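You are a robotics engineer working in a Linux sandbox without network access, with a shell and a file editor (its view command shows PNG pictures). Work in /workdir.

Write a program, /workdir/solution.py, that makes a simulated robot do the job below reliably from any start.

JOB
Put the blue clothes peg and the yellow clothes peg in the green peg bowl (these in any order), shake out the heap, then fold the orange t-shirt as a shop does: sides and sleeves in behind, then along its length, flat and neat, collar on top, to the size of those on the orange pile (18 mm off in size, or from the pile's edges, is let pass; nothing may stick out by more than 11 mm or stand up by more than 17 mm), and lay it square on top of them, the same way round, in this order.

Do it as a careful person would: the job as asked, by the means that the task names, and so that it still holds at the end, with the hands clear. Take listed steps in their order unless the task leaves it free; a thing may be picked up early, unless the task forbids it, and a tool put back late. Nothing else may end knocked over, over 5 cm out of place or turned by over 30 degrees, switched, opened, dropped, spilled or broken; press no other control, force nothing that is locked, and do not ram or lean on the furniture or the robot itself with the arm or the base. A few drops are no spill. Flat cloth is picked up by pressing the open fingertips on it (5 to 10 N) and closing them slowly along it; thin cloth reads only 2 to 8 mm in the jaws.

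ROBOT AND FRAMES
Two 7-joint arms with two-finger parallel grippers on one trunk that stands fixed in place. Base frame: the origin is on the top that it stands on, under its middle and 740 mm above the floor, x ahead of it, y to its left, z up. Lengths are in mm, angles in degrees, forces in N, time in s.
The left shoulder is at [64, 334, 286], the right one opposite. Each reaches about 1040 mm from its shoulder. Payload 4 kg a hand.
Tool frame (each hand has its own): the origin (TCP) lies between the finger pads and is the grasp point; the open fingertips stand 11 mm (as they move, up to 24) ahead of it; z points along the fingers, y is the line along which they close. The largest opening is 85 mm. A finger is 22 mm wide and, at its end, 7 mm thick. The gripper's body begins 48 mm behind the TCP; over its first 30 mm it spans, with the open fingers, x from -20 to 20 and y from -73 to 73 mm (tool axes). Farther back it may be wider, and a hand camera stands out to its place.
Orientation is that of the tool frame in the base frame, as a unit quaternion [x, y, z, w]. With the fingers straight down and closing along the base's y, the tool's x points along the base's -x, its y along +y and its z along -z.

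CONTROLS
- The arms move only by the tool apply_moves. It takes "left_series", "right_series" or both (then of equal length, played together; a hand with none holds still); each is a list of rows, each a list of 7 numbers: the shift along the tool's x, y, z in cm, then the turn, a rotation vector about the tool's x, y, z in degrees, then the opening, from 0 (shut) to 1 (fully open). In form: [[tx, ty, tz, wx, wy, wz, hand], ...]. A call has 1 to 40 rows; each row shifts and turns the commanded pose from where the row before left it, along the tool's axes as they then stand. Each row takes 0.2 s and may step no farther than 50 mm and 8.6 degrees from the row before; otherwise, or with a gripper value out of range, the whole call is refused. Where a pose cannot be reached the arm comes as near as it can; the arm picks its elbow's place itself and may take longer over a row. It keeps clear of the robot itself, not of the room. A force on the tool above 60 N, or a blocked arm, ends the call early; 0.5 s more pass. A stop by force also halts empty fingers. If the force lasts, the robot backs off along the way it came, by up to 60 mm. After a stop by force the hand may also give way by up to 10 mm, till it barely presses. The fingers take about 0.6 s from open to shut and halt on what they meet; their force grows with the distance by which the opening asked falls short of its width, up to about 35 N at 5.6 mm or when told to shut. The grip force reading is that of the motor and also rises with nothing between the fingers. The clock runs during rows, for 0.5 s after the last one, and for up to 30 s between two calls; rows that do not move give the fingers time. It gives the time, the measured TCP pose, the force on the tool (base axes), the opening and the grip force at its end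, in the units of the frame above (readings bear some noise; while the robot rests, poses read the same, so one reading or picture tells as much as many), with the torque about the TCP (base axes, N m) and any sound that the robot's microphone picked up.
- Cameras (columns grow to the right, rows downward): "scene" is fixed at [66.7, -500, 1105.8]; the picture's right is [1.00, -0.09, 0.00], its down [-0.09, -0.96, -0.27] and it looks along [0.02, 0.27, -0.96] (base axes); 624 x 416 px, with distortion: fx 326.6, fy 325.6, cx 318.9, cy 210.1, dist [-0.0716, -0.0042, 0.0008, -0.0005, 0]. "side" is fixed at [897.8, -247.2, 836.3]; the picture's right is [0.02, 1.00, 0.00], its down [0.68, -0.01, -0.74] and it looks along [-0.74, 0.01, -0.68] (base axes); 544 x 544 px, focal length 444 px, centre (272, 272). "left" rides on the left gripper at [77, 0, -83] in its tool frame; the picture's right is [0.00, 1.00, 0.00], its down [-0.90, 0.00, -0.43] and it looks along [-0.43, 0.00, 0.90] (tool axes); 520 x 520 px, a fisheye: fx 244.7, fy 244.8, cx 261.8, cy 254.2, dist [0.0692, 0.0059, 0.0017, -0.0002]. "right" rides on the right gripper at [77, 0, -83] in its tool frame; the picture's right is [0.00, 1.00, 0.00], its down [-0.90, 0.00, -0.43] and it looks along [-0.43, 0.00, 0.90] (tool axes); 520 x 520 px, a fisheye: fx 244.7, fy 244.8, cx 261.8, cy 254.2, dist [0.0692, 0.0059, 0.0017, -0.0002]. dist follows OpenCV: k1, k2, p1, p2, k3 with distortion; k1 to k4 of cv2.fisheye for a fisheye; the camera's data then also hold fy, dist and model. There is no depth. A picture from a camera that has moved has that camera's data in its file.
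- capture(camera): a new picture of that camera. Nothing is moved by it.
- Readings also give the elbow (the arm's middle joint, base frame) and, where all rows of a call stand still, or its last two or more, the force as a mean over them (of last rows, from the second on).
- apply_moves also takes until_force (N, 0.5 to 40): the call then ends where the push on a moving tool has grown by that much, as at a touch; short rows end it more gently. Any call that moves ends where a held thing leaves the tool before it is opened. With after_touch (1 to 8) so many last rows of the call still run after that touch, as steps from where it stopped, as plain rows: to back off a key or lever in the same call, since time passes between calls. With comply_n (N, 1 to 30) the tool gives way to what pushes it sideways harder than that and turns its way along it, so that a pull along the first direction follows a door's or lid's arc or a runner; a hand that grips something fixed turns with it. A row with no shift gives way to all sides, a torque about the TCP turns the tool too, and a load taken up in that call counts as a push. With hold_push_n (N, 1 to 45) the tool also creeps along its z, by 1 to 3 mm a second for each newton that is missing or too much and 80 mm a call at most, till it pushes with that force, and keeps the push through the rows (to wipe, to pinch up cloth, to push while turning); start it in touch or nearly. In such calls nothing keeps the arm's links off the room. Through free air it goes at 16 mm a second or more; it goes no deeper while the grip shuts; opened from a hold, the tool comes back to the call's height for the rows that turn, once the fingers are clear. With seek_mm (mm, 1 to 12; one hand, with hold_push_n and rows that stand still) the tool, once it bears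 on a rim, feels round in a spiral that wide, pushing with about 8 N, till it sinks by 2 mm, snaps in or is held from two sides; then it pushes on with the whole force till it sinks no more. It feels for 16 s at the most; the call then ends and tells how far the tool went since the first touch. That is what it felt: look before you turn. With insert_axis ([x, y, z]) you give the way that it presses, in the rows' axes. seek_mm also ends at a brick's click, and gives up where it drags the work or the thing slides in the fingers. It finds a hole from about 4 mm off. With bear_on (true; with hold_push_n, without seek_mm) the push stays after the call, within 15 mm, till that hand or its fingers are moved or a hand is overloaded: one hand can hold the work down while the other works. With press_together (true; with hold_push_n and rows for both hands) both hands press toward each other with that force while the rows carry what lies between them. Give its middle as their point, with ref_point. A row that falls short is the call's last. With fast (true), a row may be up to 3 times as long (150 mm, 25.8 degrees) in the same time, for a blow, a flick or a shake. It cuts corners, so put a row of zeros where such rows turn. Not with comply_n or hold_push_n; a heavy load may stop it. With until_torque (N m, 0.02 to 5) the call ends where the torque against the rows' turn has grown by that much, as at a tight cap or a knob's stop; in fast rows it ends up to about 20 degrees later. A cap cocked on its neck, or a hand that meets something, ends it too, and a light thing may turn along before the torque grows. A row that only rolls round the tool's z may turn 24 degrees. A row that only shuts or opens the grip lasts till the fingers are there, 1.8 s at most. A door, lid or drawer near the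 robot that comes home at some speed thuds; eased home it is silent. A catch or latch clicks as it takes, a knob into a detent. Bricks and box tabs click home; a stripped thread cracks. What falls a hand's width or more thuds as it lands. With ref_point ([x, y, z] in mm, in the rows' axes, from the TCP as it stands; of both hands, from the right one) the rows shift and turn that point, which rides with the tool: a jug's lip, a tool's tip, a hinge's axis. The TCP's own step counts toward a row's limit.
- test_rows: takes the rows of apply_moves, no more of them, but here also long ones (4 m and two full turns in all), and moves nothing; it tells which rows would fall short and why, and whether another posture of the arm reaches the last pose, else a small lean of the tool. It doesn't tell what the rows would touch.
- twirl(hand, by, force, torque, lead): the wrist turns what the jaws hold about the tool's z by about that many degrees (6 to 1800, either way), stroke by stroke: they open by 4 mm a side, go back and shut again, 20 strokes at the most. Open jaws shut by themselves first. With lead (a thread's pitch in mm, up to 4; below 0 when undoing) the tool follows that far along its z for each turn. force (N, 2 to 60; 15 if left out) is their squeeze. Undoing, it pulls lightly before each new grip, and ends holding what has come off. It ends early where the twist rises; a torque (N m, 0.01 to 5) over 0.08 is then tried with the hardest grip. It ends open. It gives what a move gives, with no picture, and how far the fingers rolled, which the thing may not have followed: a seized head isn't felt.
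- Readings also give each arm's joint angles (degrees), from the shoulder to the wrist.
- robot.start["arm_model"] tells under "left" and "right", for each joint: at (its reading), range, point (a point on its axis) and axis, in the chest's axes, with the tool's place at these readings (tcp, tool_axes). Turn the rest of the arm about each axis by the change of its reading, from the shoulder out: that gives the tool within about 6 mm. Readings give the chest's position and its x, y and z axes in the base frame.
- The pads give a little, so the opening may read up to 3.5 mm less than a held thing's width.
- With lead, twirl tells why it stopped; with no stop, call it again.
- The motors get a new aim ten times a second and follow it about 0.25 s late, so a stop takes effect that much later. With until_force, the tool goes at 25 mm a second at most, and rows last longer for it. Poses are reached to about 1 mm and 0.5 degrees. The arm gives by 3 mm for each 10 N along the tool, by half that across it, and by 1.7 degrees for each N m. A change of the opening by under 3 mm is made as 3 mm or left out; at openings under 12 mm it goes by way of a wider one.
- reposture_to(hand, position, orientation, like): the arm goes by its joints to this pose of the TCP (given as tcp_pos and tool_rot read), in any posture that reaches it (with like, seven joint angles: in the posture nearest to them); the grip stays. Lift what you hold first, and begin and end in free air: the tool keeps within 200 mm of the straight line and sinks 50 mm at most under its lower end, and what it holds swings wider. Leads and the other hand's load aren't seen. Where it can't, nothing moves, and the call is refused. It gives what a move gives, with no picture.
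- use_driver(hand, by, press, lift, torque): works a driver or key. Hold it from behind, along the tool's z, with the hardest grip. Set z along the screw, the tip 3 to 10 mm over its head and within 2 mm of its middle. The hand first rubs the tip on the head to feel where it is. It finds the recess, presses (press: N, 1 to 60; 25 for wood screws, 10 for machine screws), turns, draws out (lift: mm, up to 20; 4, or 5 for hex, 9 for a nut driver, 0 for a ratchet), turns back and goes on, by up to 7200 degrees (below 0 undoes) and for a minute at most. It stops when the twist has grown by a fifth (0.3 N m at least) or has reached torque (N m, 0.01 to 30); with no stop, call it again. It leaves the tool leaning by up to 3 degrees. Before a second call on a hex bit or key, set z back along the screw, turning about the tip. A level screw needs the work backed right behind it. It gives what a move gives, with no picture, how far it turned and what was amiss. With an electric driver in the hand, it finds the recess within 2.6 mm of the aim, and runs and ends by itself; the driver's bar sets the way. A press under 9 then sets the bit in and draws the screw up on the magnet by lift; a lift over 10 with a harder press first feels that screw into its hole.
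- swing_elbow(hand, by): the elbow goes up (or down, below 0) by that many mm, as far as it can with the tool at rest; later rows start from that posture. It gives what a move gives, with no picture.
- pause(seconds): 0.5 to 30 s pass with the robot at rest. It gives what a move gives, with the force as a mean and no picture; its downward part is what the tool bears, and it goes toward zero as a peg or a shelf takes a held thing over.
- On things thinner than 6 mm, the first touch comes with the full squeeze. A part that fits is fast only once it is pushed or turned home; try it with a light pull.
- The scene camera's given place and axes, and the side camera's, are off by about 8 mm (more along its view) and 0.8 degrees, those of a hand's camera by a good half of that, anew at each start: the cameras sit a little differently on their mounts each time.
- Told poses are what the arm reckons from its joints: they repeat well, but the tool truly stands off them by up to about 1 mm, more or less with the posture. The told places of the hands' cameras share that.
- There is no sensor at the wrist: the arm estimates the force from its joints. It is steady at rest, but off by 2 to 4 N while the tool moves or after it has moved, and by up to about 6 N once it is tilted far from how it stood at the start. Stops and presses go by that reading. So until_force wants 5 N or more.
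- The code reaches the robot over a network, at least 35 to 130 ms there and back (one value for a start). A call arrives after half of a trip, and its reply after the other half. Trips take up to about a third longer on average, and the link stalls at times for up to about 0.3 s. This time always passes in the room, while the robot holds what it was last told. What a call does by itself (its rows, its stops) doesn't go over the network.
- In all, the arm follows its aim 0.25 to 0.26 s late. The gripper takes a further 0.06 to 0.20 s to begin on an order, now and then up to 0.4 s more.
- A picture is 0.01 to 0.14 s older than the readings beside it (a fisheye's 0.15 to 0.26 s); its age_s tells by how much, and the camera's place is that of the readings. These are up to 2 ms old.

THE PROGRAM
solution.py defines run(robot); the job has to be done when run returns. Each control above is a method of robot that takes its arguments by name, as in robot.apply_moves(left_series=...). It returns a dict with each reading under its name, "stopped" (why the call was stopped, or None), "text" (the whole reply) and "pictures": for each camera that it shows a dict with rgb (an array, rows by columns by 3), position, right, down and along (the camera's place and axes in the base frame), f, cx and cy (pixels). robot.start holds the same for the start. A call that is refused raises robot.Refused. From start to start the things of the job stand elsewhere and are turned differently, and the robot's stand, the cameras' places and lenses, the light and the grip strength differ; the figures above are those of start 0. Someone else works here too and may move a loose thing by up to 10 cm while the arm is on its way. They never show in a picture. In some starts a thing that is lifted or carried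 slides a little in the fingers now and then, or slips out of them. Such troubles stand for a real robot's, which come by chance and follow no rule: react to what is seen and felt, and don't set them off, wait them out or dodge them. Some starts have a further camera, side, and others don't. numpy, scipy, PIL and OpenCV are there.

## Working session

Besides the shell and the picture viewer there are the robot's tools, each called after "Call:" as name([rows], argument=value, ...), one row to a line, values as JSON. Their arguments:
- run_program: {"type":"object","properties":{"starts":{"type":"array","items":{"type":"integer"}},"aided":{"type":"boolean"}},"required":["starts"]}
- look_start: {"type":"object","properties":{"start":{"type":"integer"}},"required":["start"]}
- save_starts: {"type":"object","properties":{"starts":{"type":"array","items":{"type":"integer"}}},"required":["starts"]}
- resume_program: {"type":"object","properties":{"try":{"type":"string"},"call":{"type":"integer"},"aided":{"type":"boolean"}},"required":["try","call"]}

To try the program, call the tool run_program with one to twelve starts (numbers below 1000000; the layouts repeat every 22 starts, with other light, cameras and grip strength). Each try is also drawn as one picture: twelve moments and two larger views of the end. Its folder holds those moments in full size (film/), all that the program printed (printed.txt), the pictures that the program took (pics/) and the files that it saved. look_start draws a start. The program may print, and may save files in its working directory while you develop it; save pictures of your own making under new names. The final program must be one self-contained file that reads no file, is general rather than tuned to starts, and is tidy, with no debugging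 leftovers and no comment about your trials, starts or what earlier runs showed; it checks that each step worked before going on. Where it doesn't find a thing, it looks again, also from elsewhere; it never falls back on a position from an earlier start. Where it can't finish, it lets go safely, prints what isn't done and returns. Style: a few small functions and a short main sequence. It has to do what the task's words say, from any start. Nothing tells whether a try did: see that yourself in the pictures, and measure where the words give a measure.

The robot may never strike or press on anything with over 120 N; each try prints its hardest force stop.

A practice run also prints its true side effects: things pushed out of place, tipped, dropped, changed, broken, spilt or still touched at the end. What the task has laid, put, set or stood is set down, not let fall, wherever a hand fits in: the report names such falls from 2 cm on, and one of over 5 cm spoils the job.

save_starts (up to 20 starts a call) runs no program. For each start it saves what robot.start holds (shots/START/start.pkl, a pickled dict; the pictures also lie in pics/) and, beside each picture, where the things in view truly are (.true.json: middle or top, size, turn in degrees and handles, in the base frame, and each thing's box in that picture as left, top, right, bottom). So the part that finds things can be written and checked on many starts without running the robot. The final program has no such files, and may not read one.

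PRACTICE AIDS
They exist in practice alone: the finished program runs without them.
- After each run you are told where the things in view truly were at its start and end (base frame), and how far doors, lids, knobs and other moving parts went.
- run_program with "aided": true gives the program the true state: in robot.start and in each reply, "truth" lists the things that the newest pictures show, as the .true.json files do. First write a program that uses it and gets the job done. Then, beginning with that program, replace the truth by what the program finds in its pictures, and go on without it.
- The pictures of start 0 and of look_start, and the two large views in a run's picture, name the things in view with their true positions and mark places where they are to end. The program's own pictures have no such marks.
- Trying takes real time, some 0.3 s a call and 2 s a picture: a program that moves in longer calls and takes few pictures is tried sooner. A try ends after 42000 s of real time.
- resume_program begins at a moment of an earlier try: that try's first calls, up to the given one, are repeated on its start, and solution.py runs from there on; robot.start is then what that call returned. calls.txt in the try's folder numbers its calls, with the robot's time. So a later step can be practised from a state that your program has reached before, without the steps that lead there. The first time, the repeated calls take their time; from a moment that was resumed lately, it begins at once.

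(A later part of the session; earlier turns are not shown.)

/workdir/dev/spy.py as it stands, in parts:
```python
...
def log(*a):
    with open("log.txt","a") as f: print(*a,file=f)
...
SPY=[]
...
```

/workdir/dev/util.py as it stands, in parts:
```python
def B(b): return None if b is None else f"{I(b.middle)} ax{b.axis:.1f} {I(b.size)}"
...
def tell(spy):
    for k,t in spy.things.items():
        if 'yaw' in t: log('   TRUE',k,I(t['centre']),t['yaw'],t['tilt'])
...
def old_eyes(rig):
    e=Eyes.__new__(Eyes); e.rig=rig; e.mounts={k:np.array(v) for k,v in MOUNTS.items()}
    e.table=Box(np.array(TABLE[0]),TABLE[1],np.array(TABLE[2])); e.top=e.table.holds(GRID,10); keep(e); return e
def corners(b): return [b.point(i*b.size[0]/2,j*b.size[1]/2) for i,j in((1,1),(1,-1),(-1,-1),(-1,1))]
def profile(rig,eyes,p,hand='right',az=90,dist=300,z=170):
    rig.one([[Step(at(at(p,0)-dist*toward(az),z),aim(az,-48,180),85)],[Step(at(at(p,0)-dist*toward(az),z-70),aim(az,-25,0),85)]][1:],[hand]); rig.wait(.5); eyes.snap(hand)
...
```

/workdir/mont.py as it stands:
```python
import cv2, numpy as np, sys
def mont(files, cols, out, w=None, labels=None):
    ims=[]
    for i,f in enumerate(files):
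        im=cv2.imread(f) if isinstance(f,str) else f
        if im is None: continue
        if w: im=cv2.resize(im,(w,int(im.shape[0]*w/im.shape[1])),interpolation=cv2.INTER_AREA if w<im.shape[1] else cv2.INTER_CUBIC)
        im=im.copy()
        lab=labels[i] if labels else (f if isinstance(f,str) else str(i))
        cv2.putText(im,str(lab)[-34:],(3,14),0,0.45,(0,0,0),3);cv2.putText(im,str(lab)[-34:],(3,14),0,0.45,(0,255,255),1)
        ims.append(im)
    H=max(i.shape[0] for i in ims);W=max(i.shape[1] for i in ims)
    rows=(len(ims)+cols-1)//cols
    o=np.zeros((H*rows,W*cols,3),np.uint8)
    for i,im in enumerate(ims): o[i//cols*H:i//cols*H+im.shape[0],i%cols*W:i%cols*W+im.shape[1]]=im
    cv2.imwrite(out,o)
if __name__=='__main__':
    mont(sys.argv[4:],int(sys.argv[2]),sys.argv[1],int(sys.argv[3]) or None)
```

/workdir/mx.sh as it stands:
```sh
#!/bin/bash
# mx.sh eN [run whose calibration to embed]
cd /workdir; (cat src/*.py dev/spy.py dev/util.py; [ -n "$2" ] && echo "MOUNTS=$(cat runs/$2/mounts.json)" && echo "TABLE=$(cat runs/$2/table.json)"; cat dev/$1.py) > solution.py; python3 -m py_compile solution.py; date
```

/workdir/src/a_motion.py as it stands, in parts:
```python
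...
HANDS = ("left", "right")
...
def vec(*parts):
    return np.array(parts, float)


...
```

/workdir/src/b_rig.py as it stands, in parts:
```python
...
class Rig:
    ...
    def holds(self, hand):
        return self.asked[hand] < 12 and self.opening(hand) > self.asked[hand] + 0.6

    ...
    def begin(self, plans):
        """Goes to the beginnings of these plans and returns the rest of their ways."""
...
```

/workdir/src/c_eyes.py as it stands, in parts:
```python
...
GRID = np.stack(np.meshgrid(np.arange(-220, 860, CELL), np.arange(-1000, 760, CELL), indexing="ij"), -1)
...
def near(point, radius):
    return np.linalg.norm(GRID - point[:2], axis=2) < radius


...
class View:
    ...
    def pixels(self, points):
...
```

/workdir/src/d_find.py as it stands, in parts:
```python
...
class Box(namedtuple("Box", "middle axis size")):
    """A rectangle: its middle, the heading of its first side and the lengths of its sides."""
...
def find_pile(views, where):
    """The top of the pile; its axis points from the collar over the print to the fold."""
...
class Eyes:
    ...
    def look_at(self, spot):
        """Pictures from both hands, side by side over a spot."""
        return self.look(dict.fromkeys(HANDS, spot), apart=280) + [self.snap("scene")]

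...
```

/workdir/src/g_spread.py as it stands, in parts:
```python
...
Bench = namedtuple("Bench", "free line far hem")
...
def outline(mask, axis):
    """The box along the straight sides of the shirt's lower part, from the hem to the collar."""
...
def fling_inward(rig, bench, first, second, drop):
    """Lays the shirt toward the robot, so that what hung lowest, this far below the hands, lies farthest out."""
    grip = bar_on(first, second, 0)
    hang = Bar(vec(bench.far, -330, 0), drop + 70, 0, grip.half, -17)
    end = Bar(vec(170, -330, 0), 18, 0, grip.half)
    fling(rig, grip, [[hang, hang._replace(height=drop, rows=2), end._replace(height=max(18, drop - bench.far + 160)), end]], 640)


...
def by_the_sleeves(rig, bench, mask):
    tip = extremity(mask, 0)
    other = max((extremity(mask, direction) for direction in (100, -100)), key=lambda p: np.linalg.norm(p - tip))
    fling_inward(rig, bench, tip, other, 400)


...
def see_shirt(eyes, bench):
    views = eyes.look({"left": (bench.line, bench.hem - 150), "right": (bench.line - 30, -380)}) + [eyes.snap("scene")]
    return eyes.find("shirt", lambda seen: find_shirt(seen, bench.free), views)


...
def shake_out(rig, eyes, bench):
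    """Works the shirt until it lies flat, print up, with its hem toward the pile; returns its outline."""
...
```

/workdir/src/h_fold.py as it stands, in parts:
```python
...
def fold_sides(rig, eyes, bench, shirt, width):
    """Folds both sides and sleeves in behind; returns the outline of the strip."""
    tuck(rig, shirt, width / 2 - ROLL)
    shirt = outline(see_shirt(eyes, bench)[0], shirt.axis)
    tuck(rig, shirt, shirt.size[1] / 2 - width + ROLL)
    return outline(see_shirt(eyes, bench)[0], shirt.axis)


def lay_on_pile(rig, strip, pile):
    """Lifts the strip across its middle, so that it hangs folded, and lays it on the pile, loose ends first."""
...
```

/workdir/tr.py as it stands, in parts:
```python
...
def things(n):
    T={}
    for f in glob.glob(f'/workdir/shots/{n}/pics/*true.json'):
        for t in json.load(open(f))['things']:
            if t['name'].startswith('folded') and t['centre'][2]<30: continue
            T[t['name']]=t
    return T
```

```bash
cd /workdir && cat src/g_spread.py; cat dev/spy.py dev/util.py dev/e17.py dev/e16.py dev/e14.py; cat sv.sh
```

```text
# ---------------------------------------------------------------- shaking out

SHIRT = vec(472, 346)
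Bench = namedtuple("Bench", "free line far hem")


def extremity(mask, direction):
    """A place to pinch just inside the point that lies farthest this way."""
    cells = GRID[mask]
    return at(cells[np.linalg.norm(cells - cells[np.argmax(cells @ toward(direction)[:2])], axis=1) < 30].mean(0), 0)


def hem_heading(mask):
    """The heading toward the hem, if that shows as a straight edge with square corners."""
    cells, fills = GRID[mask], {}
    for direction in range(0, 360, 3):
        along, across = (cells @ turn(UP, direction)[:2, :2]).T
        end = across[along > along.max() - 110]
        if np.ptp(end) < 1.1 * SHIRT[1] and np.ptp(along) > 220:
            fills[direction] = len(end) * CELL ** 2 / 110 / max(np.ptp(end), SHIRT[1])
    if max(fills.values(), default=0) > 0.87:
        return max(fills, key=fills.get)


def outline(mask, axis):
    """The box along the straight sides of the shirt's lower part, from the hem to the collar."""
    frame = Box(vec(0, 0, 0), axis, None)
    along, across = frame.local(GRID[mask]).T
    marks = along.min() + np.linspace(0.1, 0.53, 20) * np.ptp(along)
    sides = np.array([np.percentile(across[np.abs(along - mark) < 5], [0, 100]) for mark in marks])
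    slope, offset = np.polyfit(marks, sides.mean(1), 1)
    frame = Box(frame.point(0, offset), axis + np.degrees(slope), None)
    along, across = frame.local(GRID[mask]).T
    hem, collar = np.percentile(along[np.abs(across) < 80], [0.1, 99.9])
    return Box(frame.point((hem + collar) / 2, 0), frame.axis, vec(collar - hem, np.median(np.diff(sides))))


def lies_flat(mask, shirt):
    """Whether the body shows in its full size, with both shoulders."""
    along, across = np.moveaxis(shirt.local(GRID), 2, 0)
    body = shirt.holds(GRID, -12) & (along + 0.45 * np.abs(across) < shirt.size[0] / 2 - 8) & (along < shirt.size[0] / 2 - 25)
    return (np.abs(shirt.size - SHIRT) < 20).all() and area(body & ~mask) < 300


def laying(run, height):
    """Distances from the end, heights and leans of a back swing that lands the low end first, and of the draw after it."""
    return [(run, height, 25), (run + 145, height, 38), (run + 145, height, 38), (run + 145, height - 75, 38),
            (run + 95, height - 175, 35), (45, 45, 5), (0, 12, 0)]


def lay_down(rig, ways):
    carry(rig, part(ways, 0, -5), 149)
    carry(rig, part(ways, -5, -3))
    rig.go(part(ways, -3))


def drawing_out(bench, yaw, run):
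    """The way on which one hand lays the hanging shirt out along the table."""
    end, rot = vec(bench.line, bench.hem - 30, 0), aim(yaw, -90)
    way = [touching(end - vec(0, short, 0), z, turn(vec(-1, 0, 0), 1.3 * lean) @ rot) for short, z, lean in laying(run, 630)]
    return way + [touching(end, 18, rot, 36, 3), touching(end, 65, rot, 50, 2), touching(end, 200, rot, 50)]


def trail(rig, bench, point, facing):
    """Lifts the shirt by one pinch, shakes it and draws it out."""
    bars = descent(Bar(point, point[2], facing, 0), 45) + [Bar(point, point[2] + 200, facing, 0)]
    hand, way = rig.one([[bar_end(bar, 1, half_turn) for bar in bars] + drawing_out(bench, yaw, run)
                         for yaw, run in ((0, 480), (-60, 480), (60, 480), (-60, 250)) for half_turn in (0, 180)])
    ways = pinch(rig, {hand: way})
    carry(rig, part(ways, 0, 2), 70)
    shake(rig, [hand], 90 * UP, 2)
    lay_down(rig, part(ways, 2))


def fling(rig, grip, routes, widest):
    """Lifts the shirt by two pinches to the start of a route, draws it taut, shakes it and lays it behind the hands."""
    def whole(route):
        rise = [Bar(*[a + share * (b - a) for a, b in zip(grip, route[0])])._replace(height=height * route[0].height)
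                for share, height in ((0, 0.25), (0.25, 0.6), (0.5, 0.8), (0.75, 0.95))]
        return descent(grip) + rise + route + letting_go(route[-1], 0)

    ways = pinch(rig, begin_bars(rig, [whole(route) for route in routes]))
    carry(rig, part(ways, 0, 5), 70)
    ways = widened(part(ways, 4), stretch(rig, widest) - grip.half - 8)
    rig.go(part(ways, 0, 1))
    shake(rig, HANDS, 70 * unit(routes[0][-1].middle - routes[0][0].middle) + 40 * UP, 2)
    lay_down(rig, part(ways, 1))


def by_a_corner(rig, bench, mask, variety=0):
    """Takes the corner that points to the nearer arm, or one so many degrees farther round."""
    middle = at(GRID[mask].mean(0), 0)
    foot = rig.chain["left" if middle[1] > 200 else "right"].foot
    handy = mask & grown(bench.free, -30) & near(foot, 760) & ~near(foot, 115) & ~near(vec(0, 0), 190)
    if not handy.any():
        raise Setback("the shirt is out of reach")
    direction = heading(foot - middle) + variety
    trail(rig, bench, extremity(handy, direction), direction - 90)


def by_the_end(rig, bench, mask):
    trail(rig, bench, extremity(mask, -90), 0)


def fling_inward(rig, bench, first, second, drop):
    """Lays the shirt toward the robot, so that what hung lowest, this far below the hands, lies farthest out."""
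    grip = bar_on(first, second, 0)
    hang = Bar(vec(bench.far, -330, 0), drop + 70, 0, grip.half, -17)
    end = Bar(vec(170, -330, 0), 18, 0, grip.half)
    fling(rig, grip, [[hang, hang._replace(height=drop, rows=2), end._replace(height=max(18, drop - bench.far + 160)), end]], 640)


def by_both_ends(rig, bench, mask):
    fling_inward(rig, bench, extremity(mask, -90), extremity(mask, 90), 330)


def by_the_sleeves(rig, bench, mask):
    tip = extremity(mask, 0)
    other = max((extremity(mask, direction) for direction in (100, -100)), key=lambda p: np.linalg.norm(p - tip))
    fling_inward(rig, bench, tip, other, 400)


def by_the_hem(rig, bench, mask, turn_over=False):
    """Swings the collar out to the right and draws the hem toward the pile."""
    hem = (hem_heading(mask) + 90) % 360 - 90
    along = GRID @ toward(hem)[:2]
    grip = bar_on(*[extremity(mask & (along > along[mask].max() - 110), hem + side) for side in (40, -40)], hem)
    routes = [[Bar(vec(bench.line, bench.hem - short, 0), z, facing, grip.half, lean * toward(facing)[1]) for short, z, lean in laying(250, 515)]
              for facing in ((270, -90) if turn_over else (90, 270, -90))]
    fling(rig, grip, routes, 420)


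def next_hold(mask, done):
    """How to take the shirt up next, given its shape and the holds so far."""
    if hem_heading(mask) is not None and done[-3:] != [by_the_hem] * 3:
        return by_the_hem
    if done[-1:] in ([by_a_corner], [by_the_end]):
        return by_both_ends if np.ptp(GRID[mask][:, 1]) > 495 or done[-2:] == [by_the_end] * 2 else by_the_end
    return by_the_sleeves if done[-1:] == [by_both_ends] else by_a_corner


def see_shirt(eyes, bench):
    views = eyes.look({"left": (bench.line, bench.hem - 150), "right": (bench.line - 30, -380)}) + [eyes.snap("scene")]
    return eyes.find("shirt", lambda seen: find_shirt(seen, bench.free), views)


def open_hands(rig, hands):
    for hand in hands:
        above = Step(at(rig.pos(hand), max(rig.pos(hand)[2], 230)), rig.rot(hand), 50)
        rig.move({hand: [Step(opening=max(rig.asked[hand], 30), rows=3), rig.chain[hand].eased(above)]})


def retrieve(rig, bench):
    """After a setback, lays out on the table what still hangs from a hand."""
    bearers = [hand for hand in HANDS if rig.holds(hand) and rig.tip(hand)[2] > 60][-1:]
    open_hands(rig, [hand for hand in HANDS if hand not in bearers])
    if bearers:
        hand, way = rig.one([drawing_out(bench, yaw, run) for run in (480, 250) for yaw in (0, -90, 90, 180)], bearers)
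        lay_down(rig, {hand: way})


def shake_out(rig, eyes, bench):
    """Works the shirt until it lies flat, print up, with its hem toward the pile; returns its outline."""
    done = []
    while len(done) < 9:
        mask, mark = see_shirt(eyes, bench)
        hem = hem_heading(mask)
        shirt = None if hem is None else outline(mask, hem - 180)
        flat = shirt is not None and lies_flat(mask, shirt)
        if flat and area(mark) > 800 and abs(hem - 90) < 12 and abs(shirt.middle[0] - bench.line) < 40:
            return shirt
        hold = next_hold(mask, done)
        manner = {by_a_corner: [150 * done.count(hold)], by_the_hem: [flat and area(mark) <= 800]}.get(hold, [])
        done.append(hold)
        try:
            hold(rig, bench, mask, *manner)
        except Setback as setback:
            print("Taking the shirt anew:", setback)
            done.append(None)
            retrieve(rig, bench)
    raise Setback("the shirt does not come to lie flat")


MODEL={'left': {'at': [46.03, 36.11, 3.66, 42.81, -2.17, 101.08, 136.5], 'range': [[-175.0, 175.0], [-126.0, 126.0], [-175.0, 175.0], [2.0, 145.0], [-175.0, 175.0], [-117.0, 117.0], [-175.0, 175.0]], 'point': [[60.0, 330.0, -128.3], [63.9, 333.7, 0.0], [154.5, 248.9, 170.0], [236.3, 155.0, 339.7], [380.3, 9.6, 379.7], [455.6, -62.0, 400.2], [455.6, -62.2, 232.7]], 'axis': [[0.0, 0.0, -1.0], [0.7197, 0.6943, 0.0], [0.4092, -0.4241, 0.8079], [0.6824, 0.7301, 0.0376], [0.7118, -0.6753, 0.193], [0.6882, 0.7255, 0.0004], [0.0009, -0.0003, -1.0]], 'slides': [False, False, False, False, False, False, False], 'tcp': [455.8, -62.2, 90.7], 'tool_axes': [[-1.0, -0.0002, -0.0009], [-0.0002, 1.0, -0.0003], [0.0009, -0.0003, -1.0]]}, 'right': {'at': [-4.93, 27.28, 40.69, 75.53, -17.42, 83.31, -135.69], 'range': [[-175.0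, 175.0], [-126.0, 126.0], [-175.0, 175.0], [2.0, 145.0], [-175.0, 175.0], [-117.0, 117.0], [-175.0, 175.0]], 'point': [[60.0, -330.0, -128.3], [59.5, -335.4, 0.0], [155.0, -350.0, 187.0], [255.2, -353.8, 372.1], [407.3, -494.1, 346.4], [482.6, -567.6, 334.2], [482.8, -567.9, 166.8]], 'axis': [[0.0, 0.0, 1.0], [0.0859, 0.9963, 0.0], [-0.4566, 0.0394, -0.8888], [0.6425, 0.7057, -0.2988], [-0.71, 0.6948, 0.1144], [0.6993, 0.7148, -0.0014], [-0.0006, 0.0025, 1.0]], 'slides': [False, False, False, False, False, False, False], 'tcp': [482.9, -568.2, 24.7], 'tool_axes': [[-1.0, 0.0011, -0.0006], [0.0011, 1.0, -0.0025], [0.0006, -0.0025, -1.0]]}}
import time, json, traceback
def log(*a):
    with open("log.txt","a") as f: print(*a,file=f)
def I(v): return np.round(np.asarray(v,float)).astype(int).tolist()
class Spy:
    def __init__(s,robot):
        s.r=robot; s.start=dict(robot.start); s.start.setdefault('arm_model',MODEL); s.Refused=robot.Refused; s.t0=time.time(); s.n=0; s.last=s.start; s.things={}; s.note(s.start)
    def note(s,r,quiet=False):
        for t in r.get('truth') or []:
            if t['name']=='folded orange t-shirt' and t['centre'][2]<30: continue
            s.things[t['name']]=t
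            if t['name']=='orange t-shirt':
                line=f"      T {I(t['own_corners'])} neck {I(t['neck'])} open {t['lies_open']} top {t['top_z']} C{I(np.array(t['corners'])[:,:2])}".replace(', ',',')
                if line!=s.__dict__.get("line") and not quiet: log(line)
                s.line=line
    def __getattr__(s,name):
        def call(**kw):
            s.n+=1
            try: r=getattr(s.r,name)(**kw)
            except s.Refused as e: log(s.n,name,'REFUSED',e); raise
            if name=='test_rows': return r
            r={**{k:v for k,v in s.last.items() if k not in('truth','arm_model')},**r}; s.last=r
            hs=[h for h in HANDS if h+'_series' in kw or kw.get('hand')==h]
            log(f"{s.n} [{r['clock']:.0f}|{time.time()-s.t0:.0f}] {name[:5]} {kw.get('camera','')}",(r['stopped'] or '')[:90],*[f"{h[0].upper()}{I(r[h+'_tcp_pos'])} o{r[h+'_opening']} F{I(r[h+'_contact_force'])} q{I(r[h+'_joint angles'])}".replace(', ',',') for h in hs])
            s.note(r,name=="capture")
            with open('texts.txt','a') as f: print(s.n,name,[l for l in r.get('text','').split('\n') if not l.startswith(('left_','right_','chest','clock'))],file=f)
            if name=='capture':
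                with open('caps.jsonl','a') as f: print(json.dumps({'n':s.n,'camera':kw['camera'],**{k:v for k,v in r.items() if k not in('pictures','text')}},default=lambda o:np.asarray(o).tolist()),file=f)
            return r
        return call
_plan=Rig.plan
def plan_logged(self,hand,ways,*a,**k):
    t=time.process_time(); p=_plan(self,hand,ways,*a,**k)
    log('   plan',hand,'room %.2f'%p.room,'way',[i for i,w in enumerate(ways) if w is p.way],'of',len(ways),'cpu %.2f'%(time.process_time()-t)); return p
Rig.plan=plan_logged
SPY=[]
def begin(robot):
    spy=Spy(robot); rig=Rig(spy); SPY.append(spy)
    for h in HANDS:
        if rig.opening(h)<16: rig.asked[h]=0.
    return rig,spy

def B(b): return None if b is None else f"{I(b.middle)} ax{b.axis:.1f} {I(b.size)}"
def logged(name,fmt=B):
    f=globals()[name]
    def g(*a,**k):
        r=f(*a,**k); log('   >',name,fmt(r)); return r
    globals()[name]=g
for _n in ('find_table','find_pile','find_bowl','find_peg'): logged(_n)
def tell(spy):
    for k,t in spy.things.items():
        if 'yaw' in t: log('   TRUE',k,I(t['centre']),t['yaw'],t['tilt'])
def guarded(f):
    def run(robot):
        try: f(robot)
        except Exception: log(traceback.format_exc())
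    return run
def keep(eyes):
    json.dump({k:v.tolist() for k,v in eyes.mounts.items()},open('mounts.json','w'))
    json.dump([eyes.table.middle.tolist(),eyes.table.axis,eyes.table.size.tolist()],open('table.json','w'))
NSHOT=[0]
def shot(views,mask=None,pts=(),text='',lines=()):
    acc=0;w=0
    for v in views:
        c,s=v.top(4); k=s[...,None]*(1 if v.camera in HANDS else 1e-3); acc=acc+(np.exp(c)-4)*k; w=w+k
    im=np.ascontiguousarray(np.clip(acc/(w+1e-9),0,255).astype(np.uint8)[::-1,::-1,::-1])
    px=lambda p:(int(round(GRID.shape[1]-1-(p[1]-GRID[0,0,1])/CELL)),int(round(GRID.shape[0]-1-(p[0]-GRID[0,0,0])/CELL)))
    if mask is not None: im[(mask&~ndimage.binary_erosion(mask))[::-1,::-1]]=(255,255,0)
    for P in lines: cv2.polylines(im,[np.array([px(p) for p in P])],True,(0,255,0),1,cv2.LINE_AA)
    for p in pts: cv2.circle(im,px(p),5,(255,0,0),2)
    t=SPY[0].things.get('orange t-shirt')
    if t:
        for p,l in zip(t['own_corners']+[t['neck']],'hHSsN'): u,v=px(p); cv2.putText(im,l,(u-5,v+5),0,.5,(0,0,0),2)
        text+=f" open {t['lies_open']} top {t['top_z']:.0f}"
    im=im[110:480,150:830].copy(); NSHOT[0]+=1
    cv2.putText(im,f"{SPY[0].n}: {text}",(3,362),0,.6,(0,0,0),4);cv2.putText(im,f"{SPY[0].n}: {text}",(3,362),0,.6,(255,255,255),1)
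    cv2.imwrite(f'v{NSHOT[0]:02d}.png',im)
    if mask is not None: np.savez_compressed(f'm{NSHOT[0]:02d}.npz',mask=mask,truth=json.dumps(t),n=SPY[0].n,text=text)
def pegs(rig,eyes):
    for c,o in (('blue',-13),('yellow',13)):
        for k in range(4):
            try:
                if stow_peg(rig,eyes,c,o): break
            except Setback as e:
                log('SETBACK',e); eyes.latest=eyes.look_round()
def old_eyes(rig):
    e=Eyes.__new__(Eyes); e.rig=rig; e.mounts={k:np.array(v) for k,v in MOUNTS.items()}
    e.table=Box(np.array(TABLE[0]),TABLE[1],np.array(TABLE[2])); e.top=e.table.holds(GRID,10); keep(e); return e
def corners(b): return [b.point(i*b.size[0]/2,j*b.size[1]/2) for i,j in((1,1),(1,-1),(-1,-1),(-1,1))]
def profile(rig,eyes,p,hand='right',az=90,dist=300,z=170):
    rig.one([[Step(at(at(p,0)-dist*toward(az),z),aim(az,-48,180),85)],[Step(at(at(p,0)-dist*toward(az),z-70),aim(az,-25,0),85)]][1:],[hand]); rig.wait(.5); eyes.snap(hand)
_fs=find_shirt
def find_shirt(V,free):
    r=_fs(V,free)
    if r is not None:
        m,w=r; h=hem_heading(m); s=outline(m,-90 if h is None else h-180)
        log('SHIRT',h,B(s),'print',area(w),I(s.local(GRID[w].mean(0))) if w.any() else ''); shot(V,m,[],f'{LAST[0]} hem {h} {I(s.size)}',[corners(s)])
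    return r
LAST=['']
def named(name):
    f=globals()[name]
    def g(*a,**k):
        log('STEP',name); LAST[0]=name[-7:]; return f(*a,**k)
    globals()[name]=g
for _n in ('by_a_corner','by_the_end','by_both_ends','by_the_sleeves','by_the_hem','tuck','lay_on_pile'): named(_n)
@guarded
def run(robot):
    rig,spy=begin(robot)
    eyes=Eyes(rig); keep(eyes)
    pile=find_pile(eyes.latest,eyes.top)
    pile=slide_board(rig,eyes,pile,vec(max(pile.middle[0],325),304,0)); tell(spy)
    edge=eyes.table.middle[0]+eyes.table.size[0]/2
    bench=Bench(eyes.top&~pile.holds(GRID,15),min(edge-171,345),min(edge-50,480),pile.middle[1]-160)
    shirt=shake_out(rig,eyes,bench)
    strip=fold_sides(rig,eyes,bench,shirt,212)
    lay_on_pile(rig,strip,pile)
    V=eyes.look_at(pile.middle); find_pile(V,near(pile.middle,250)); shot(V,None,[],'end'); tell(spy)
    profile(rig,eyes,pile.middle)
@guarded
def run(robot):
    rig,spy=begin(robot); eyes=old_eyes(rig)
    pile=find_pile(eyes.look_at((335,300)),near(vec(335,310),200))
    free=eyes.top&~pile.holds(GRID,15)
    def see(t):
        V=eyes.look_at((340,-65)); m,w=find_shirt(V,free); s=outline(m,-90); log('SHIRT',B(s),'print',I(s.local(GRID[w].mean(0)))); shot(V,m,[],t,[corners(s)]); return s
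    s=see('flat'); tuck(rig,s,93)
    s=see('one'); tuck(rig,s,s.size[1]/2-199)
    s=see('strip'); lay_on_pile(rig,s,pile)
    V=eyes.look_at(pile.middle); find_pile(V,near(pile.middle,250)); shot(V,None,[],'end'); tell(spy)
    profile(rig,eyes,pile.middle)
@guarded
def run(robot):
    rig,spy=begin(robot)
    eyes=Eyes(rig); keep(eyes)
    pile=find_pile(eyes.latest,eyes.top)
    for c,o in (('blue',-13),('yellow',13)):
        for k in range(4):
            try:
                if stow_peg(rig,eyes,c,o): break
            except Setback as e:
                log('SETBACK',e); eyes.latest=eyes.look_round()
    tell(spy)
    home=pile.middle
    pile=slide_board(rig,eyes,pile,vec(max(home[0],320),304,0)); tell(spy)
    pile=slide_board(rig,eyes,pile,home); tell(spy)
#!/bin/bash
# sv.sh RUN cols width [glob]
cd /workdir; date; for d in runs/$1*; do echo "$d $(tail -1 $d/calls.txt | cut -c1-40) $(grep -a 'SETB\|Setback:\|Error' $d/log.txt | cut -c1-110 | tr '\n' '|')"; done
python3 mont.py pics/t.png ${2:-5} ${3:-390} $(ls runs/$1*/${4:-v*}.png)
```

```bash
cd /workdir && ls runs | tail -22 && cat runs/043_start6/log.txt | tail -45 | cut -c1-260
```

```text
039_start3
039_start4
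039_start5
040_start0
040_start1
040_start2
040_start3
040_start4
040_start5
041_start4
042_start0
042_start1
042_start2
042_start3
042_start4
042_start5
043_start11
043_start21
043_start6
043_start7
043_start8
043_start9
207 [405|2352] apply   L[269,-50,91] o50.0 F[0,-1,-1] q[37,42,-48,111,57,52,-116] R[417,-55,92] o50.0 F[-1,-2,1] q[27,41,-10,92,-1,57,-36]
208 [406|2357] apply   L[269,-50,30] o50.0 F[0,0,0] q[41,48,-42,113,66,46,-125] R[418,-56,30] o50.0 F[1,-2,0] q[27,47,-9,94,-1,49,-35]
      T [[407,187,2],[289,165,5],[373,-194,8],[292,-194,1]] neck [351,-291,2] open 0.56 top 26.0 C[[460,183],[246,182],[233,-274],[445,-277]]
209 [406|2369] apply   L[269,-50,27] o50.0 F[0,0,2] q[41,48,-42,113,67,45,-125] R[418,-56,27] o50.0 F[0,-2,4] q[27,47,-9,94,-1,49,-35]
      T [[407,187,2],[289,165,5],[373,-194,8],[292,-194,1]] neck [351,-291,2] open 0.56 top 26.0 C[[446,-277],[460,183],[245,182],[233,-274]]
210 [407|2382] apply   L[269,-50,26] o50.4 F[-2,0,6] q[41,48,-42,113,67,45,-125] R[418,-55,26] o50.4 F[-1,-3,8] q[27,47,-9,94,0,48,-35]
      T [[407,187,2],[289,165,5],[373,-194,8],[292,-194,1]] neck [352,-291,2] open 0.56 top 26.0 C[[446,-277],[460,183],[245,182],[233,-274]]
211 [409|2420] apply   L[270,-51,30] o7.2 F[-1,1,7] q[41,48,-42,113,66,45,-125] R[419,-54,29] o7.2 F[1,-2,9] q[27,47,-9,94,-1,49,-35]
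      T [[408,170,2],[284,145,5],[372,-175,8],[292,-175,1]] neck [349,-271,2] open 0.52 top 29.0 C[[459,165],[241,160],[229,-250],[444,-257]]
212 [417|2584] apply   L[254,396,320] o6.1 F[-2,0,-1] q[84,-26,96,105,3,96,94] R[249,232,319] o6.5 F[0,0,0] q[55,29,-2,75,-31,66,-143]
      T [[222,272,72],[254,372,93],[220,321,144],[251,315,139]] neck [212,299,79] open 0.1 top 321.0 C[[276,392],[193,422],[163,239],[248,213]]
213 [420|2656] apply   L[481,384,90] o6.1 F[-3,0,0] q[138,-57,128,86,30,77,74] R[475,230,90] o6.5 F[-1,-1,0] q[42,66,1,40,-29,77,-129]
      T [[256,260,61],[286,387,77],[318,320,82],[319,298,64]] neck [259,306,56] open 0.28 top 93.0 C[[478,413],[278,439],[261,208],[468,204]]
214 [423|2682] apply   L[493,383,267] o50.0 F[-2,1,-1] q[139,-45,123,70,22,100,78] R[484,230,265] o50.0 F[1,-2,-1] q[44,50,3,42,-26,78,-129]
      T [[256,259,60],[285,386,77],[318,320,82],[318,298,63]] neck [258,305,55] open 0.29 top 93.0 C[[487,411],[276,437],[261,207],[473,203]]
   plan left room 1.00 way [] of 1 cpu 0.01
   plan right room 1.00 way [] of 1 cpu 0.01
215 [427|2685] apply   R[325,106,400] o50.0 F[0,-1,0] q[46,20,-19,68,7,82,-5]
216 [431|2688] repos  stopped (left hand): the arm was blocked (upper arm on something outside); the commanded p L[391,463,439] o50.0 F[-2,0,0] q[86,-31,82,78,14,99,52]
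217 [433|2690] apply  stopped in row 2 (left hand): the arm was blocked (upper arm on something outside); the co L[390,459,438] o50.0 F[-1,0,-1] q[84,-26,86,79,10,97,56]
Traceback (most recent call last):
  File "solution.py", line 1098, in run
    try: f(robot)
         ~^^^^^^^
  File "solution.py", line 1160, in run
    V=eyes.look_at(pile.middle); find_pile(V,near(pile.middle,250)); shot(V,None,[],'end'); tell(spy)
  File "solution.py", line 641, in look_at
    return self.look(dict.fromkeys(HANDS, spot), apart=280) + [self.snap("scene")]
           ~~~~~~~~~^^^^^^^^^^^^^^^^^^^^^^^^^^^^^^^^^^^^^^^
  File "solution.py", line 630, in look
    self.rig.both([choices])
    ~~~~~~~~~~~~~^^^^^^^^^^^
  File "solution.py", line 347, in both
    return self.begin(best[1])
           ~~~~~~~~~~^^^^^^^^^
  File "solution.py", line 309, in begin
    tracks[hand] = self.enter(hand, plans[hand], tracks.get(OTHER[hand]))
                   ~~~~~~~~~~^^^^^^^^^^^^^^^^^^^^^^^^^^^^^^^^^^^^^^^^^^^^
  File "solution.py", line 296, in enter
    self.go({hand: [first]})
    ~~~~~~~^^^^^^^^^^^^^^^^^
  File "solution.py", line 226, in go
    raise Setback(self.state["stopped"] or "a move fell short")
<run_path>.Setback: stopped in row 2 (left hand): the arm was blocked (upper arm on something outside); the commanded pose is now the measured one
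```

```bash
cd /workdir && cat > dev/e18.py <<'EOF'
@guarded
def run(robot):
    rig,spy=begin(robot); eyes=old_eyes(rig)
    pile=Box(vec(340,312,48),0,vec(230,205))
    edge=eyes.table.middle[0]+eyes.table.size[0]/2
    bench=Bench(eyes.top&~pile.holds(GRID,15),min(edge-171,345),min(edge-50,480),pile.middle[1]-160)
    fling_inward(rig,bench,vec(180,7,0),vec(523,-7,0),330)
    m,_=see_shirt(eyes,bench); by_the_sleeves(rig,bench,m)
    shirt=shake_out(rig,eyes,bench)
    strip=fold_sides(rig,eyes,bench,shirt,212)
    log('PILE',B(find_pile(eyes.look_at(pile.middle),near(pile.middle,250))))
EOF
head -30 runs/041_start4/log.txt | cut -c1-200; ./mx.sh e18 040_start4
```

```text
      T [[436,-29,2],[535,-7,16],[168,7,7],[362,-27,1]] neck [364,62,3] open 0.26 top 72.0 C[[527,50],[164,18],[174,-41],[524,-102]]
   plan left room 1.00 way [] of 1 cpu 0.01
   plan right room 1.00 way [] of 1 cpu 0.01
1 [294|2] apply   L[283,420,400] o49.6 F[0,-1,1] q[13,-6,32,95,1,98,-2]
2 [296|4] apply   R[297,94,400] o50.6 F[1,2,0] q[45,16,-23,73,7,80,-6]
3 [297|4] pause  
4 [297|5] captu left 
5 [297|6] captu right 
6 [297|7] captu scene 
   > find_pile [340, 312, 48] ax-0.3 [230, 206]
   plan left room 1.00 way [] of 1 cpu 0.01
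   plan right room 1.00 way [] of 1 cpu 0.01
7 [300|10] apply   R[282,-232,401] o50.6 F[-1,2,0] q[21,-12,-2,100,-1,89,1]
8 [303|11] apply   L[284,126,398] o49.6 F[1,2,1] q[37,-8,-4,98,0,81,1]
9 [304|12] pause  
10 [304|13] captu left 
11 [304|13] captu right 
12 [304|14] captu scene 
Traceback (most recent call last):
  File "solution.py", line 940, in run
    try: f(robot)
         ~^^^^^^^
  File "solution.py", line 986, in run
    s=see('flat'); tuck(rig,s,93)
  File "solution.py", line 985, in see
    V=eyes.look_at((340,-65)); m,w=find_shirt(V,free); s=outline(m,-90); log('SHIRT',B(s),'print',I(s.local(GRID[w].mean(0)))); shot(V,m,[],t,[corners(s)]); return s
                                                         ~~~~~~~^^^^^^^
  File "solution.py", line 847, in outline
    sides = np.array([np.percentile(across[np.abs(along - mark) < 5], [0, 100]) for mark in marks])
                      ~~~~~~~~~~~~~^^^^^^^^^^^^^^^^^^^^^^^^^^^^^^^^^^^^^^^^^^^^
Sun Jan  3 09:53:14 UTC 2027
```

Call:
resume_program(try="040_start4", call=154, aided=true)

```text
start 4: the program ran to its end; ended at 502 s after 106 calls; force stops 0; side effects: pile board was pushed out of place; picture: runs/044_start4/film.png
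truly, at the start (base frame, mm): blue clothes peg middle [375.0, 100.0, 20.0], turned 78.0 degrees; green peg bowl middle [255.0, 100.0, 32.0], turned 90.0 degrees; yellow clothes peg middle [438.0, 124.0, 20.0], turned -43.0 degrees; orange t-shirt middle [84.0, -629.0, 35.0], its own corners (two of the hem, then the upper outer ends) [[162.0, -648.0, 2.0], [83.0, -653.0, 2.0], [85.0, -528.0, 1.0], [130.0, -711.0, 3.0]], the middle of its top edge [1.0, -562.0, 2.0], 18% lying open; folded orange t-shirt middle [340.0, -92.0, 43.0], turned 91.0 degrees; folded orange t-shirt middle [335.0, -98.0, 22.0], turned 89.0 degrees; shirt board middle [335.0, -25.0, 6.0], turned 90.0 degrees
truly, at the end (base frame, mm): blue clothes peg middle [376.0, 505.0, 20.0], turned 78.0 degrees; green peg bowl middle [256.0, 505.0, 32.0], turned 90.0 degrees; yellow clothes peg middle [439.0, 528.0, 20.0], turned -43.0 degrees; orange t-shirt middle [336.0, -74.0, 6.0], its own corners (two of the hem, then the upper outer ends) [[388.0, 181.0, 2.0], [275.0, 176.0, 1.0], [364.0, -198.0, 8.0], [289.0, -200.0, 1.0]], the middle of its top edge [336.0, -294.0, 2.0], 57% lying open; folded orange t-shirt middle [340.0, 313.0, 43.0], turned 91.0 degrees; folded orange t-shirt middle [335.0, 306.0, 22.0], turned 88.0 degrees; shirt board middle [335.0, 380.0, 6.0], turned 90.0 degrees
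```

```bash
cd /workdir && ./sv.sh 044 3 600; grep -a "SHIRT\|STEP\|PILE" runs/044_start4/log.txt; tail -12 runs/044_start4/calls.txt | cut -c1-100; head -3 runs/044_start4/calls.txt | cut -c1-100
```

```text
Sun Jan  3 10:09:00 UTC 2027
runs/044_start4 260 502.2 s capture 
SHIRT None [274, -344, 0] ax-75.1 [447, 218] print 0.0 
STEP by_the_sleeves
SHIRT 3 [283, -321, 0] ax-177.8 [361, 342] print 0.0 
STEP by_the_hem
SHIRT 90 [337, -60, 0] ax-89.8 [473, 352] print 4032.0 [79, -2]
STEP tuck
SHIRT None [319, -56, 0] ax-90.7 [485, 266] print 4764.0 [82, 41]
STEP tuck
SHIRT None [335, -57, 0] ax-90.3 [488, 212] print 5148.0 [85, 0]
PILE [340, 311, 49] ax0.2 [229, 210]
249 489.4 s pause
250 489.5 s capture
251 489.7 s capture
252 489.8 s capture
253 495.0 s reposture_to
254 495.8 s apply_moves
255 499.8 s reposture_to
256 500.6 s apply_moves
257 501.7 s pause
258 501.8 s capture
259 502.0 s capture
260 502.2 s capture
1 8.0 s reposture_to
2 8.8 s apply_moves
3 13.3 s apply_moves
```

View /workdir/pics/t.png

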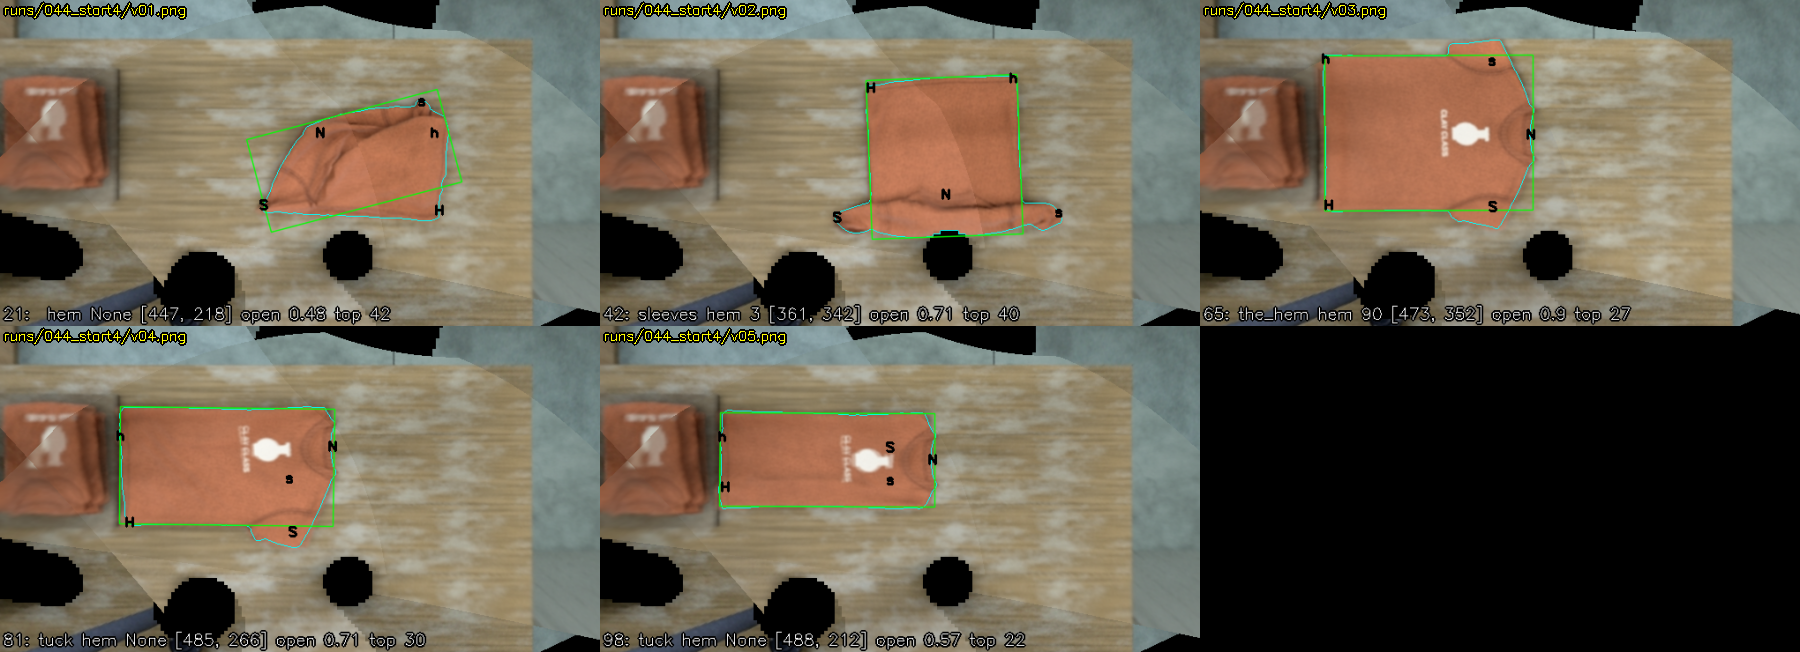

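```bash
cd /workdir && cat >> dev/util.py <<'EOF'
def side(rig):
    try: rig.robot.capture(camera='side')
    except Exception: pass
def close_shot(views,p,height,name,lines=()):
    g=np.stack(np.meshgrid(np.arange(170,-170,-.7)+p[0],np.arange(170,-170,-.7)+p[1],indexing='ij'),-1); ims=[]
    for v in views:
        if v.camera not in HANDS: continue
        c,r=v.pixels(np.dstack([g,np.full(g.shape[:2],height)])); im=np.ascontiguousarray(cv2.remap(v.rgb,c,r,cv2.INTER_CUBIC).clip(0,255).astype(np.uint8)[...,::-1])
        px=lambda q:(int((170+p[1]-q[1])/.7),int((170+p[0]-q[0])/.7))
        for P in lines: cv2.polylines(im,[np.array([px(q) for q in P])],True,(0,255,0),1,cv2.LINE_AA)
        t=SPY[0].things.get('orange t-shirt')
        if t:
            for q in t['corners']: cv2.circle(im,px(q),3,(255,0,0),-1)
            for q,l in zip(t['own_corners']+[t['neck']],'hHSsN'): u,w=px(q); cv2.putText(im,l,(u-5,w+5),0,.5,(0,0,0),2)
            cv2.putText(im,f"top {t['top_z']}",(5,478),0,.6,(255,255,255),2)
        ims.append(im)
    cv2.imwrite(name+'.png',np.hstack(ims))
def true_pile(spy):
    t=spy.things.get('folded orange t-shirt')
    return [corners(Box(vec(*t['centre']),t['yaw']-90,vec(244,215)))] if t else []
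EOF
cat > dev/e19.py <<'EOF'
@guarded
def run(robot):
    rig,spy=begin(robot); eyes=old_eyes(rig)
    pile=Box(vec(340,311,49),0.2,vec(229,210))
    edge=eyes.table.middle[0]+eyes.table.size[0]/2
    bench=Bench(eyes.top&~pile.holds(GRID,15),min(edge-171,345),min(edge-50,480),pile.middle[1]-160)
    m,_=see_shirt(eyes,bench); strip=outline(m,-90)
    if abs(strip.size[1]-212)>10 or abs(strip.size[0]-488)>15:
        log('DIVERGED'); return
    lay_on_pile(rig,strip,pile)
    V=eyes.look_at(pile.middle); find_pile(V,near(pile.middle,250)); close_shot(V,pile.middle,68,'end',true_pile(spy)); tell(spy); side(rig)
    profile(rig,eyes,pile.middle)
EOF
./mx.sh e19 040_start4
```

```text
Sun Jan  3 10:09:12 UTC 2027
```

Call:
resume_program(try="044_start4", call=252, aided=true)

```text
start 4: the program ran to its end; ended at 546 s after 29 calls; force stops 0; side effects: pile board was pushed out of place; picture: runs/045_start4/film.png
truly, at the start (base frame, mm): blue clothes peg middle [375.0, 100.0, 20.0], turned 78.0 degrees; green peg bowl middle [255.0, 100.0, 32.0], turned 90.0 degrees; yellow clothes peg middle [438.0, 124.0, 20.0], turned -43.0 degrees; orange t-shirt middle [84.0, -629.0, 35.0], its own corners (two of the hem, then the upper outer ends) [[162.0, -648.0, 2.0], [83.0, -653.0, 2.0], [85.0, -528.0, 1.0], [130.0, -711.0, 3.0]], the middle of its top edge [1.0, -562.0, 2.0], 18% lying open; folded orange t-shirt middle [340.0, -92.0, 43.0], turned 91.0 degrees; folded orange t-shirt middle [335.0, -98.0, 22.0], turned 89.0 degrees; shirt board middle [335.0, -25.0, 6.0], turned 90.0 degrees
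truly, at the end (base frame, mm): blue clothes peg middle [376.0, 505.0, 20.0], turned 78.0 degrees; green peg bowl middle [256.0, 505.0, 32.0], turned 90.0 degrees; yellow clothes peg middle [439.0, 528.0, 20.0], turned -43.0 degrees; orange t-shirt middle [347.0, 311.0, 67.0], its own corners (two of the hem, then the upper outer ends) [[237.0, 255.0, 60.0], [248.0, 434.0, 59.0], [301.0, 320.0, 63.0], [288.0, 286.0, 62.0]], the middle of its top edge [227.0, 311.0, 55.0], 30% lying open; folded orange t-shirt middle [335.0, 306.0, 22.0], turned 88.0 degrees; folded orange t-shirt middle [341.0, 313.0, 43.0], turned 91.0 degrees; shirt board middle [335.0, 380.0, 6.0], turned 90.0 degrees
```

```bash
cd /workdir; grep -av "plan\|captu" runs/045_start4/log.txt | cut -c1-220 | tail -32; ls runs/045_start4 runs/045_start4/pics | tail -22
```

```text
3 [493|2] pause  
SHIRT None [335, -57, 0] ax-90.5 [488, 212] print 5172.0 [85, 1]
STEP lay_on_pile
7 [500|11] repos   L[261,-56,190] o50.6 F[-2,0,1] q[53,24,-24,104,26,54,-89]
8 [500|11] apply   L[260,-57,191] o50.6 F[-1,-2,-1] q[53,24,-24,104,26,54,-89]
9 [503|14] repos   R[410,-57,191] o50.6 F[-2,0,1] q[29,32,-7,87,-3,71,-34]
10 [504|15] apply   R[410,-57,191] o50.6 F[-1,0,2] q[28,32,-7,87,-4,71,-34]
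11 [506|16] apply   L[260,-56,91] o50.6 F[0,-1,2] q[58,33,-17,111,34,39,-99] R[409,-58,91] o50.6 F[-2,0,2] q[29,40,-7,94,-3,57,-33]
12 [507|25] apply   L[262,-56,30] o50.6 F[-1,1,1] q[62,40,-11,113,40,29,-106] R[410,-57,29] o50.6 F[-2,1,1] q[29,46,-6,96,-3,48,-33]
13 [508|41] apply   L[262,-57,26] o50.9 F[-2,0,3] q[62,40,-11,113,40,29,-106] R[410,-57,26] o50.6 F[-3,2,3] q[29,46,-6,96,-3,48,-33]
      T [[388,181,2],[275,176,2],[364,-198,8],[289,-200,1]] neck [336,-294,2] open 0.57 top 22.0 C[[445,-275],[445,182],[226,180],[230,-276]]
14 [509|56] apply   L[262,-57,25] o50.9 F[-1,0,7] q[63,41,-11,113,40,29,-106] R[410,-57,26] o50.9 F[-3,1,7] q[29,47,-6,96,-3,48,-33]
15 [510|94] apply   L[262,-57,29] o9.0 F[0,1,10] q[63,40,-10,113,41,29,-107] R[411,-57,29] o8.0 F[-2,-1,10] q[29,46,-6,96,-3,48,-32]
      T [[388,163,2],[271,158,2],[364,-182,8],[289,-184,1]] neck [334,-276,2] open 0.52 top 30.0 C[[443,-258],[444,164],[223,160],[227,-256]]
16 [519|215] apply   L[229,390,320] o7.7 F[0,1,2] q[-23,6,6,106,-6,99,112] R[231,230,318] o6.7 F[-3,0,-1] q[51,34,-2,72,-43,76,-139]
      T [[216,258,78],[215,403,74],[211,318,149],[227,292,137]] neck [190,302,82] open 0.1 top 322.0 C[[249,415],[160,415],[129,234],[242,210]]
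17 [522|266] apply   L[453,388,92] o7.0 F[-3,-1,2] q[-11,43,5,92,-11,69,109] R[452,234,90] o6.7 F[-1,1,1] q[46,67,7,38,-32,80,-129]
      T [[237,255,60],[249,434,60],[302,320,63],[288,286,62]] neck [227,312,55] open 0.29 top 92.0 C[[454,413],[249,434],[234,200],[449,207]]
18 [525|289] apply   L[466,386,269] o49.9 F[0,2,3] q[-10,32,6,75,-10,96,104] R[463,233,268] o50.6 F[-2,2,0] q[45,51,7,40,-32,83,-128]
      T [[237,255,60],[248,434,59],[301,320,63],[288,286,62]] neck [227,311,55] open 0.3 top 93.0 C[[458,414],[248,434],[234,200],[453,207]]
19 [529|293] apply   R[303,103,400] o50.6 F[-1,2,1] q[50,17,-15,72,5,80,-3]
20 [533|295] apply   L[281,427,400] o49.9 F[0,-1,2] q[-5,-6,18,95,0,97,-1]
21 [534|296] pause  
   > find_pile [344, 311, 74] ax-1.6 [237, 229]
   TRUE blue clothes peg [376, 505, 20] 78.0 0
   TRUE green peg bowl [256, 505, 32] 90.0 0
   TRUE yellow clothes peg [439, 528, 20] -43.0 0
   TRUE folded orange t-shirt [341, 313, 43] 91.0 0
   TRUE shirt board [335, 380, 6] 90.0 0
26 [543|306] repos   R[340,11,100] o50.6 F[0,2,-1] q[10,53,-3,136,74,-64,10]
27 [545|307] apply   R[339,11,100] o85.1 F[-1,2,0] q[10,53,-3,136,74,-64,10]
28 [546|308] pause  
texts.txt
v01.png

runs/045_start4/pics:
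296_scene.json
296_scene.png
300_left.json
300_left.png
301_right.json
301_right.png
302_scene.json
302_scene.png
319_left.json
319_left.png
320_right.json
320_right.png
321_scene.json
321_scene.png
322_side.json
322_side.png
326_right.json
326_right.png
```

View /workdir/runs/045_start4/end.png

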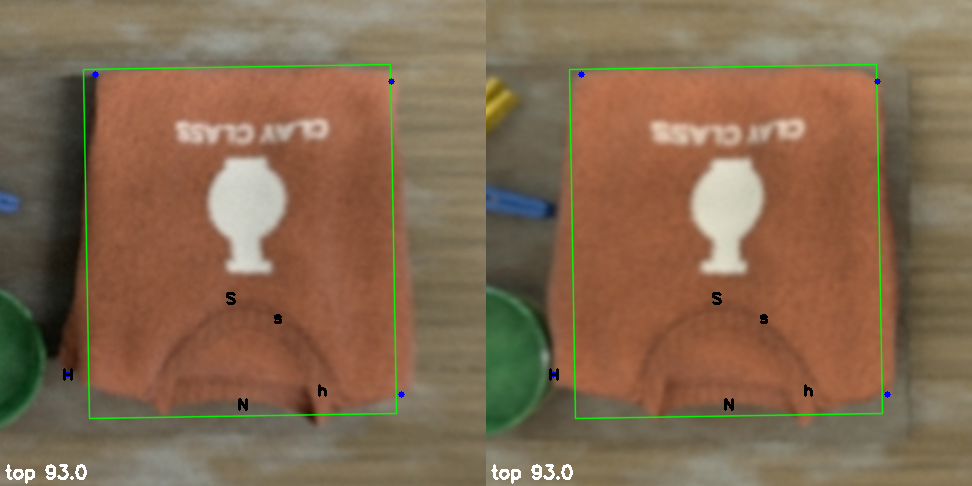

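```bash
cd /workdir && python3 -c "
import cv2,numpy as np
a=cv2.imread('runs/045_start4/pics/326_right.png')[80:300,100:420];b=cv2.imread('runs/045_start4/pics/322_side.png')
a=cv2.resize(a,None,fx=3,fy=3,interpolation=cv2.INTER_CUBIC); b=cv2.resize(b,(660,660))
cv2.imwrite('pics/t.png',np.hstack([a,b]))"; grep -a -o '"name": "orange t-shirt[^}]*}' runs/045_start4/caps.jsonl | tail -1; grep -a -o '"name": "folded orange t-shirt[^}]*}' runs/045_start4/caps.jsonl | tail -2
```

```text
"name": "orange t-shirt", "centre": [347.0, 311.0, 67.0], "corners": [[458.0, 414.0, 73.0], [248.0, 434.0, 59.0], [234.0, 200.0, 58.0], [453.0, 207.0, 73.0]], "top_z": 93.0, "own_corners": [[237.0, 255.0, 60.0], [248.0, 434.0, 59.0], [301.0, 320.0, 63.0], [288.0, 286.0, 62.0]], "lies_open": 0.3, "neck": [227.0, 311.0, 55.0]}
"name": "folded orange t-shirt", "centre": [335.0, 306.0, 22.0], "size": [215.0, 244.0, 21.0], "yaw": 88.0, "tilt": 0, "foot_top_z": [12.0, 33.0]}
"name": "folded orange t-shirt", "centre": [341.0, 313.0, 43.0], "size": [215.0, 244.0, 21.0], "yaw": 91.0, "tilt": 0, "foot_top_z": [33.0, 53.0]}
```

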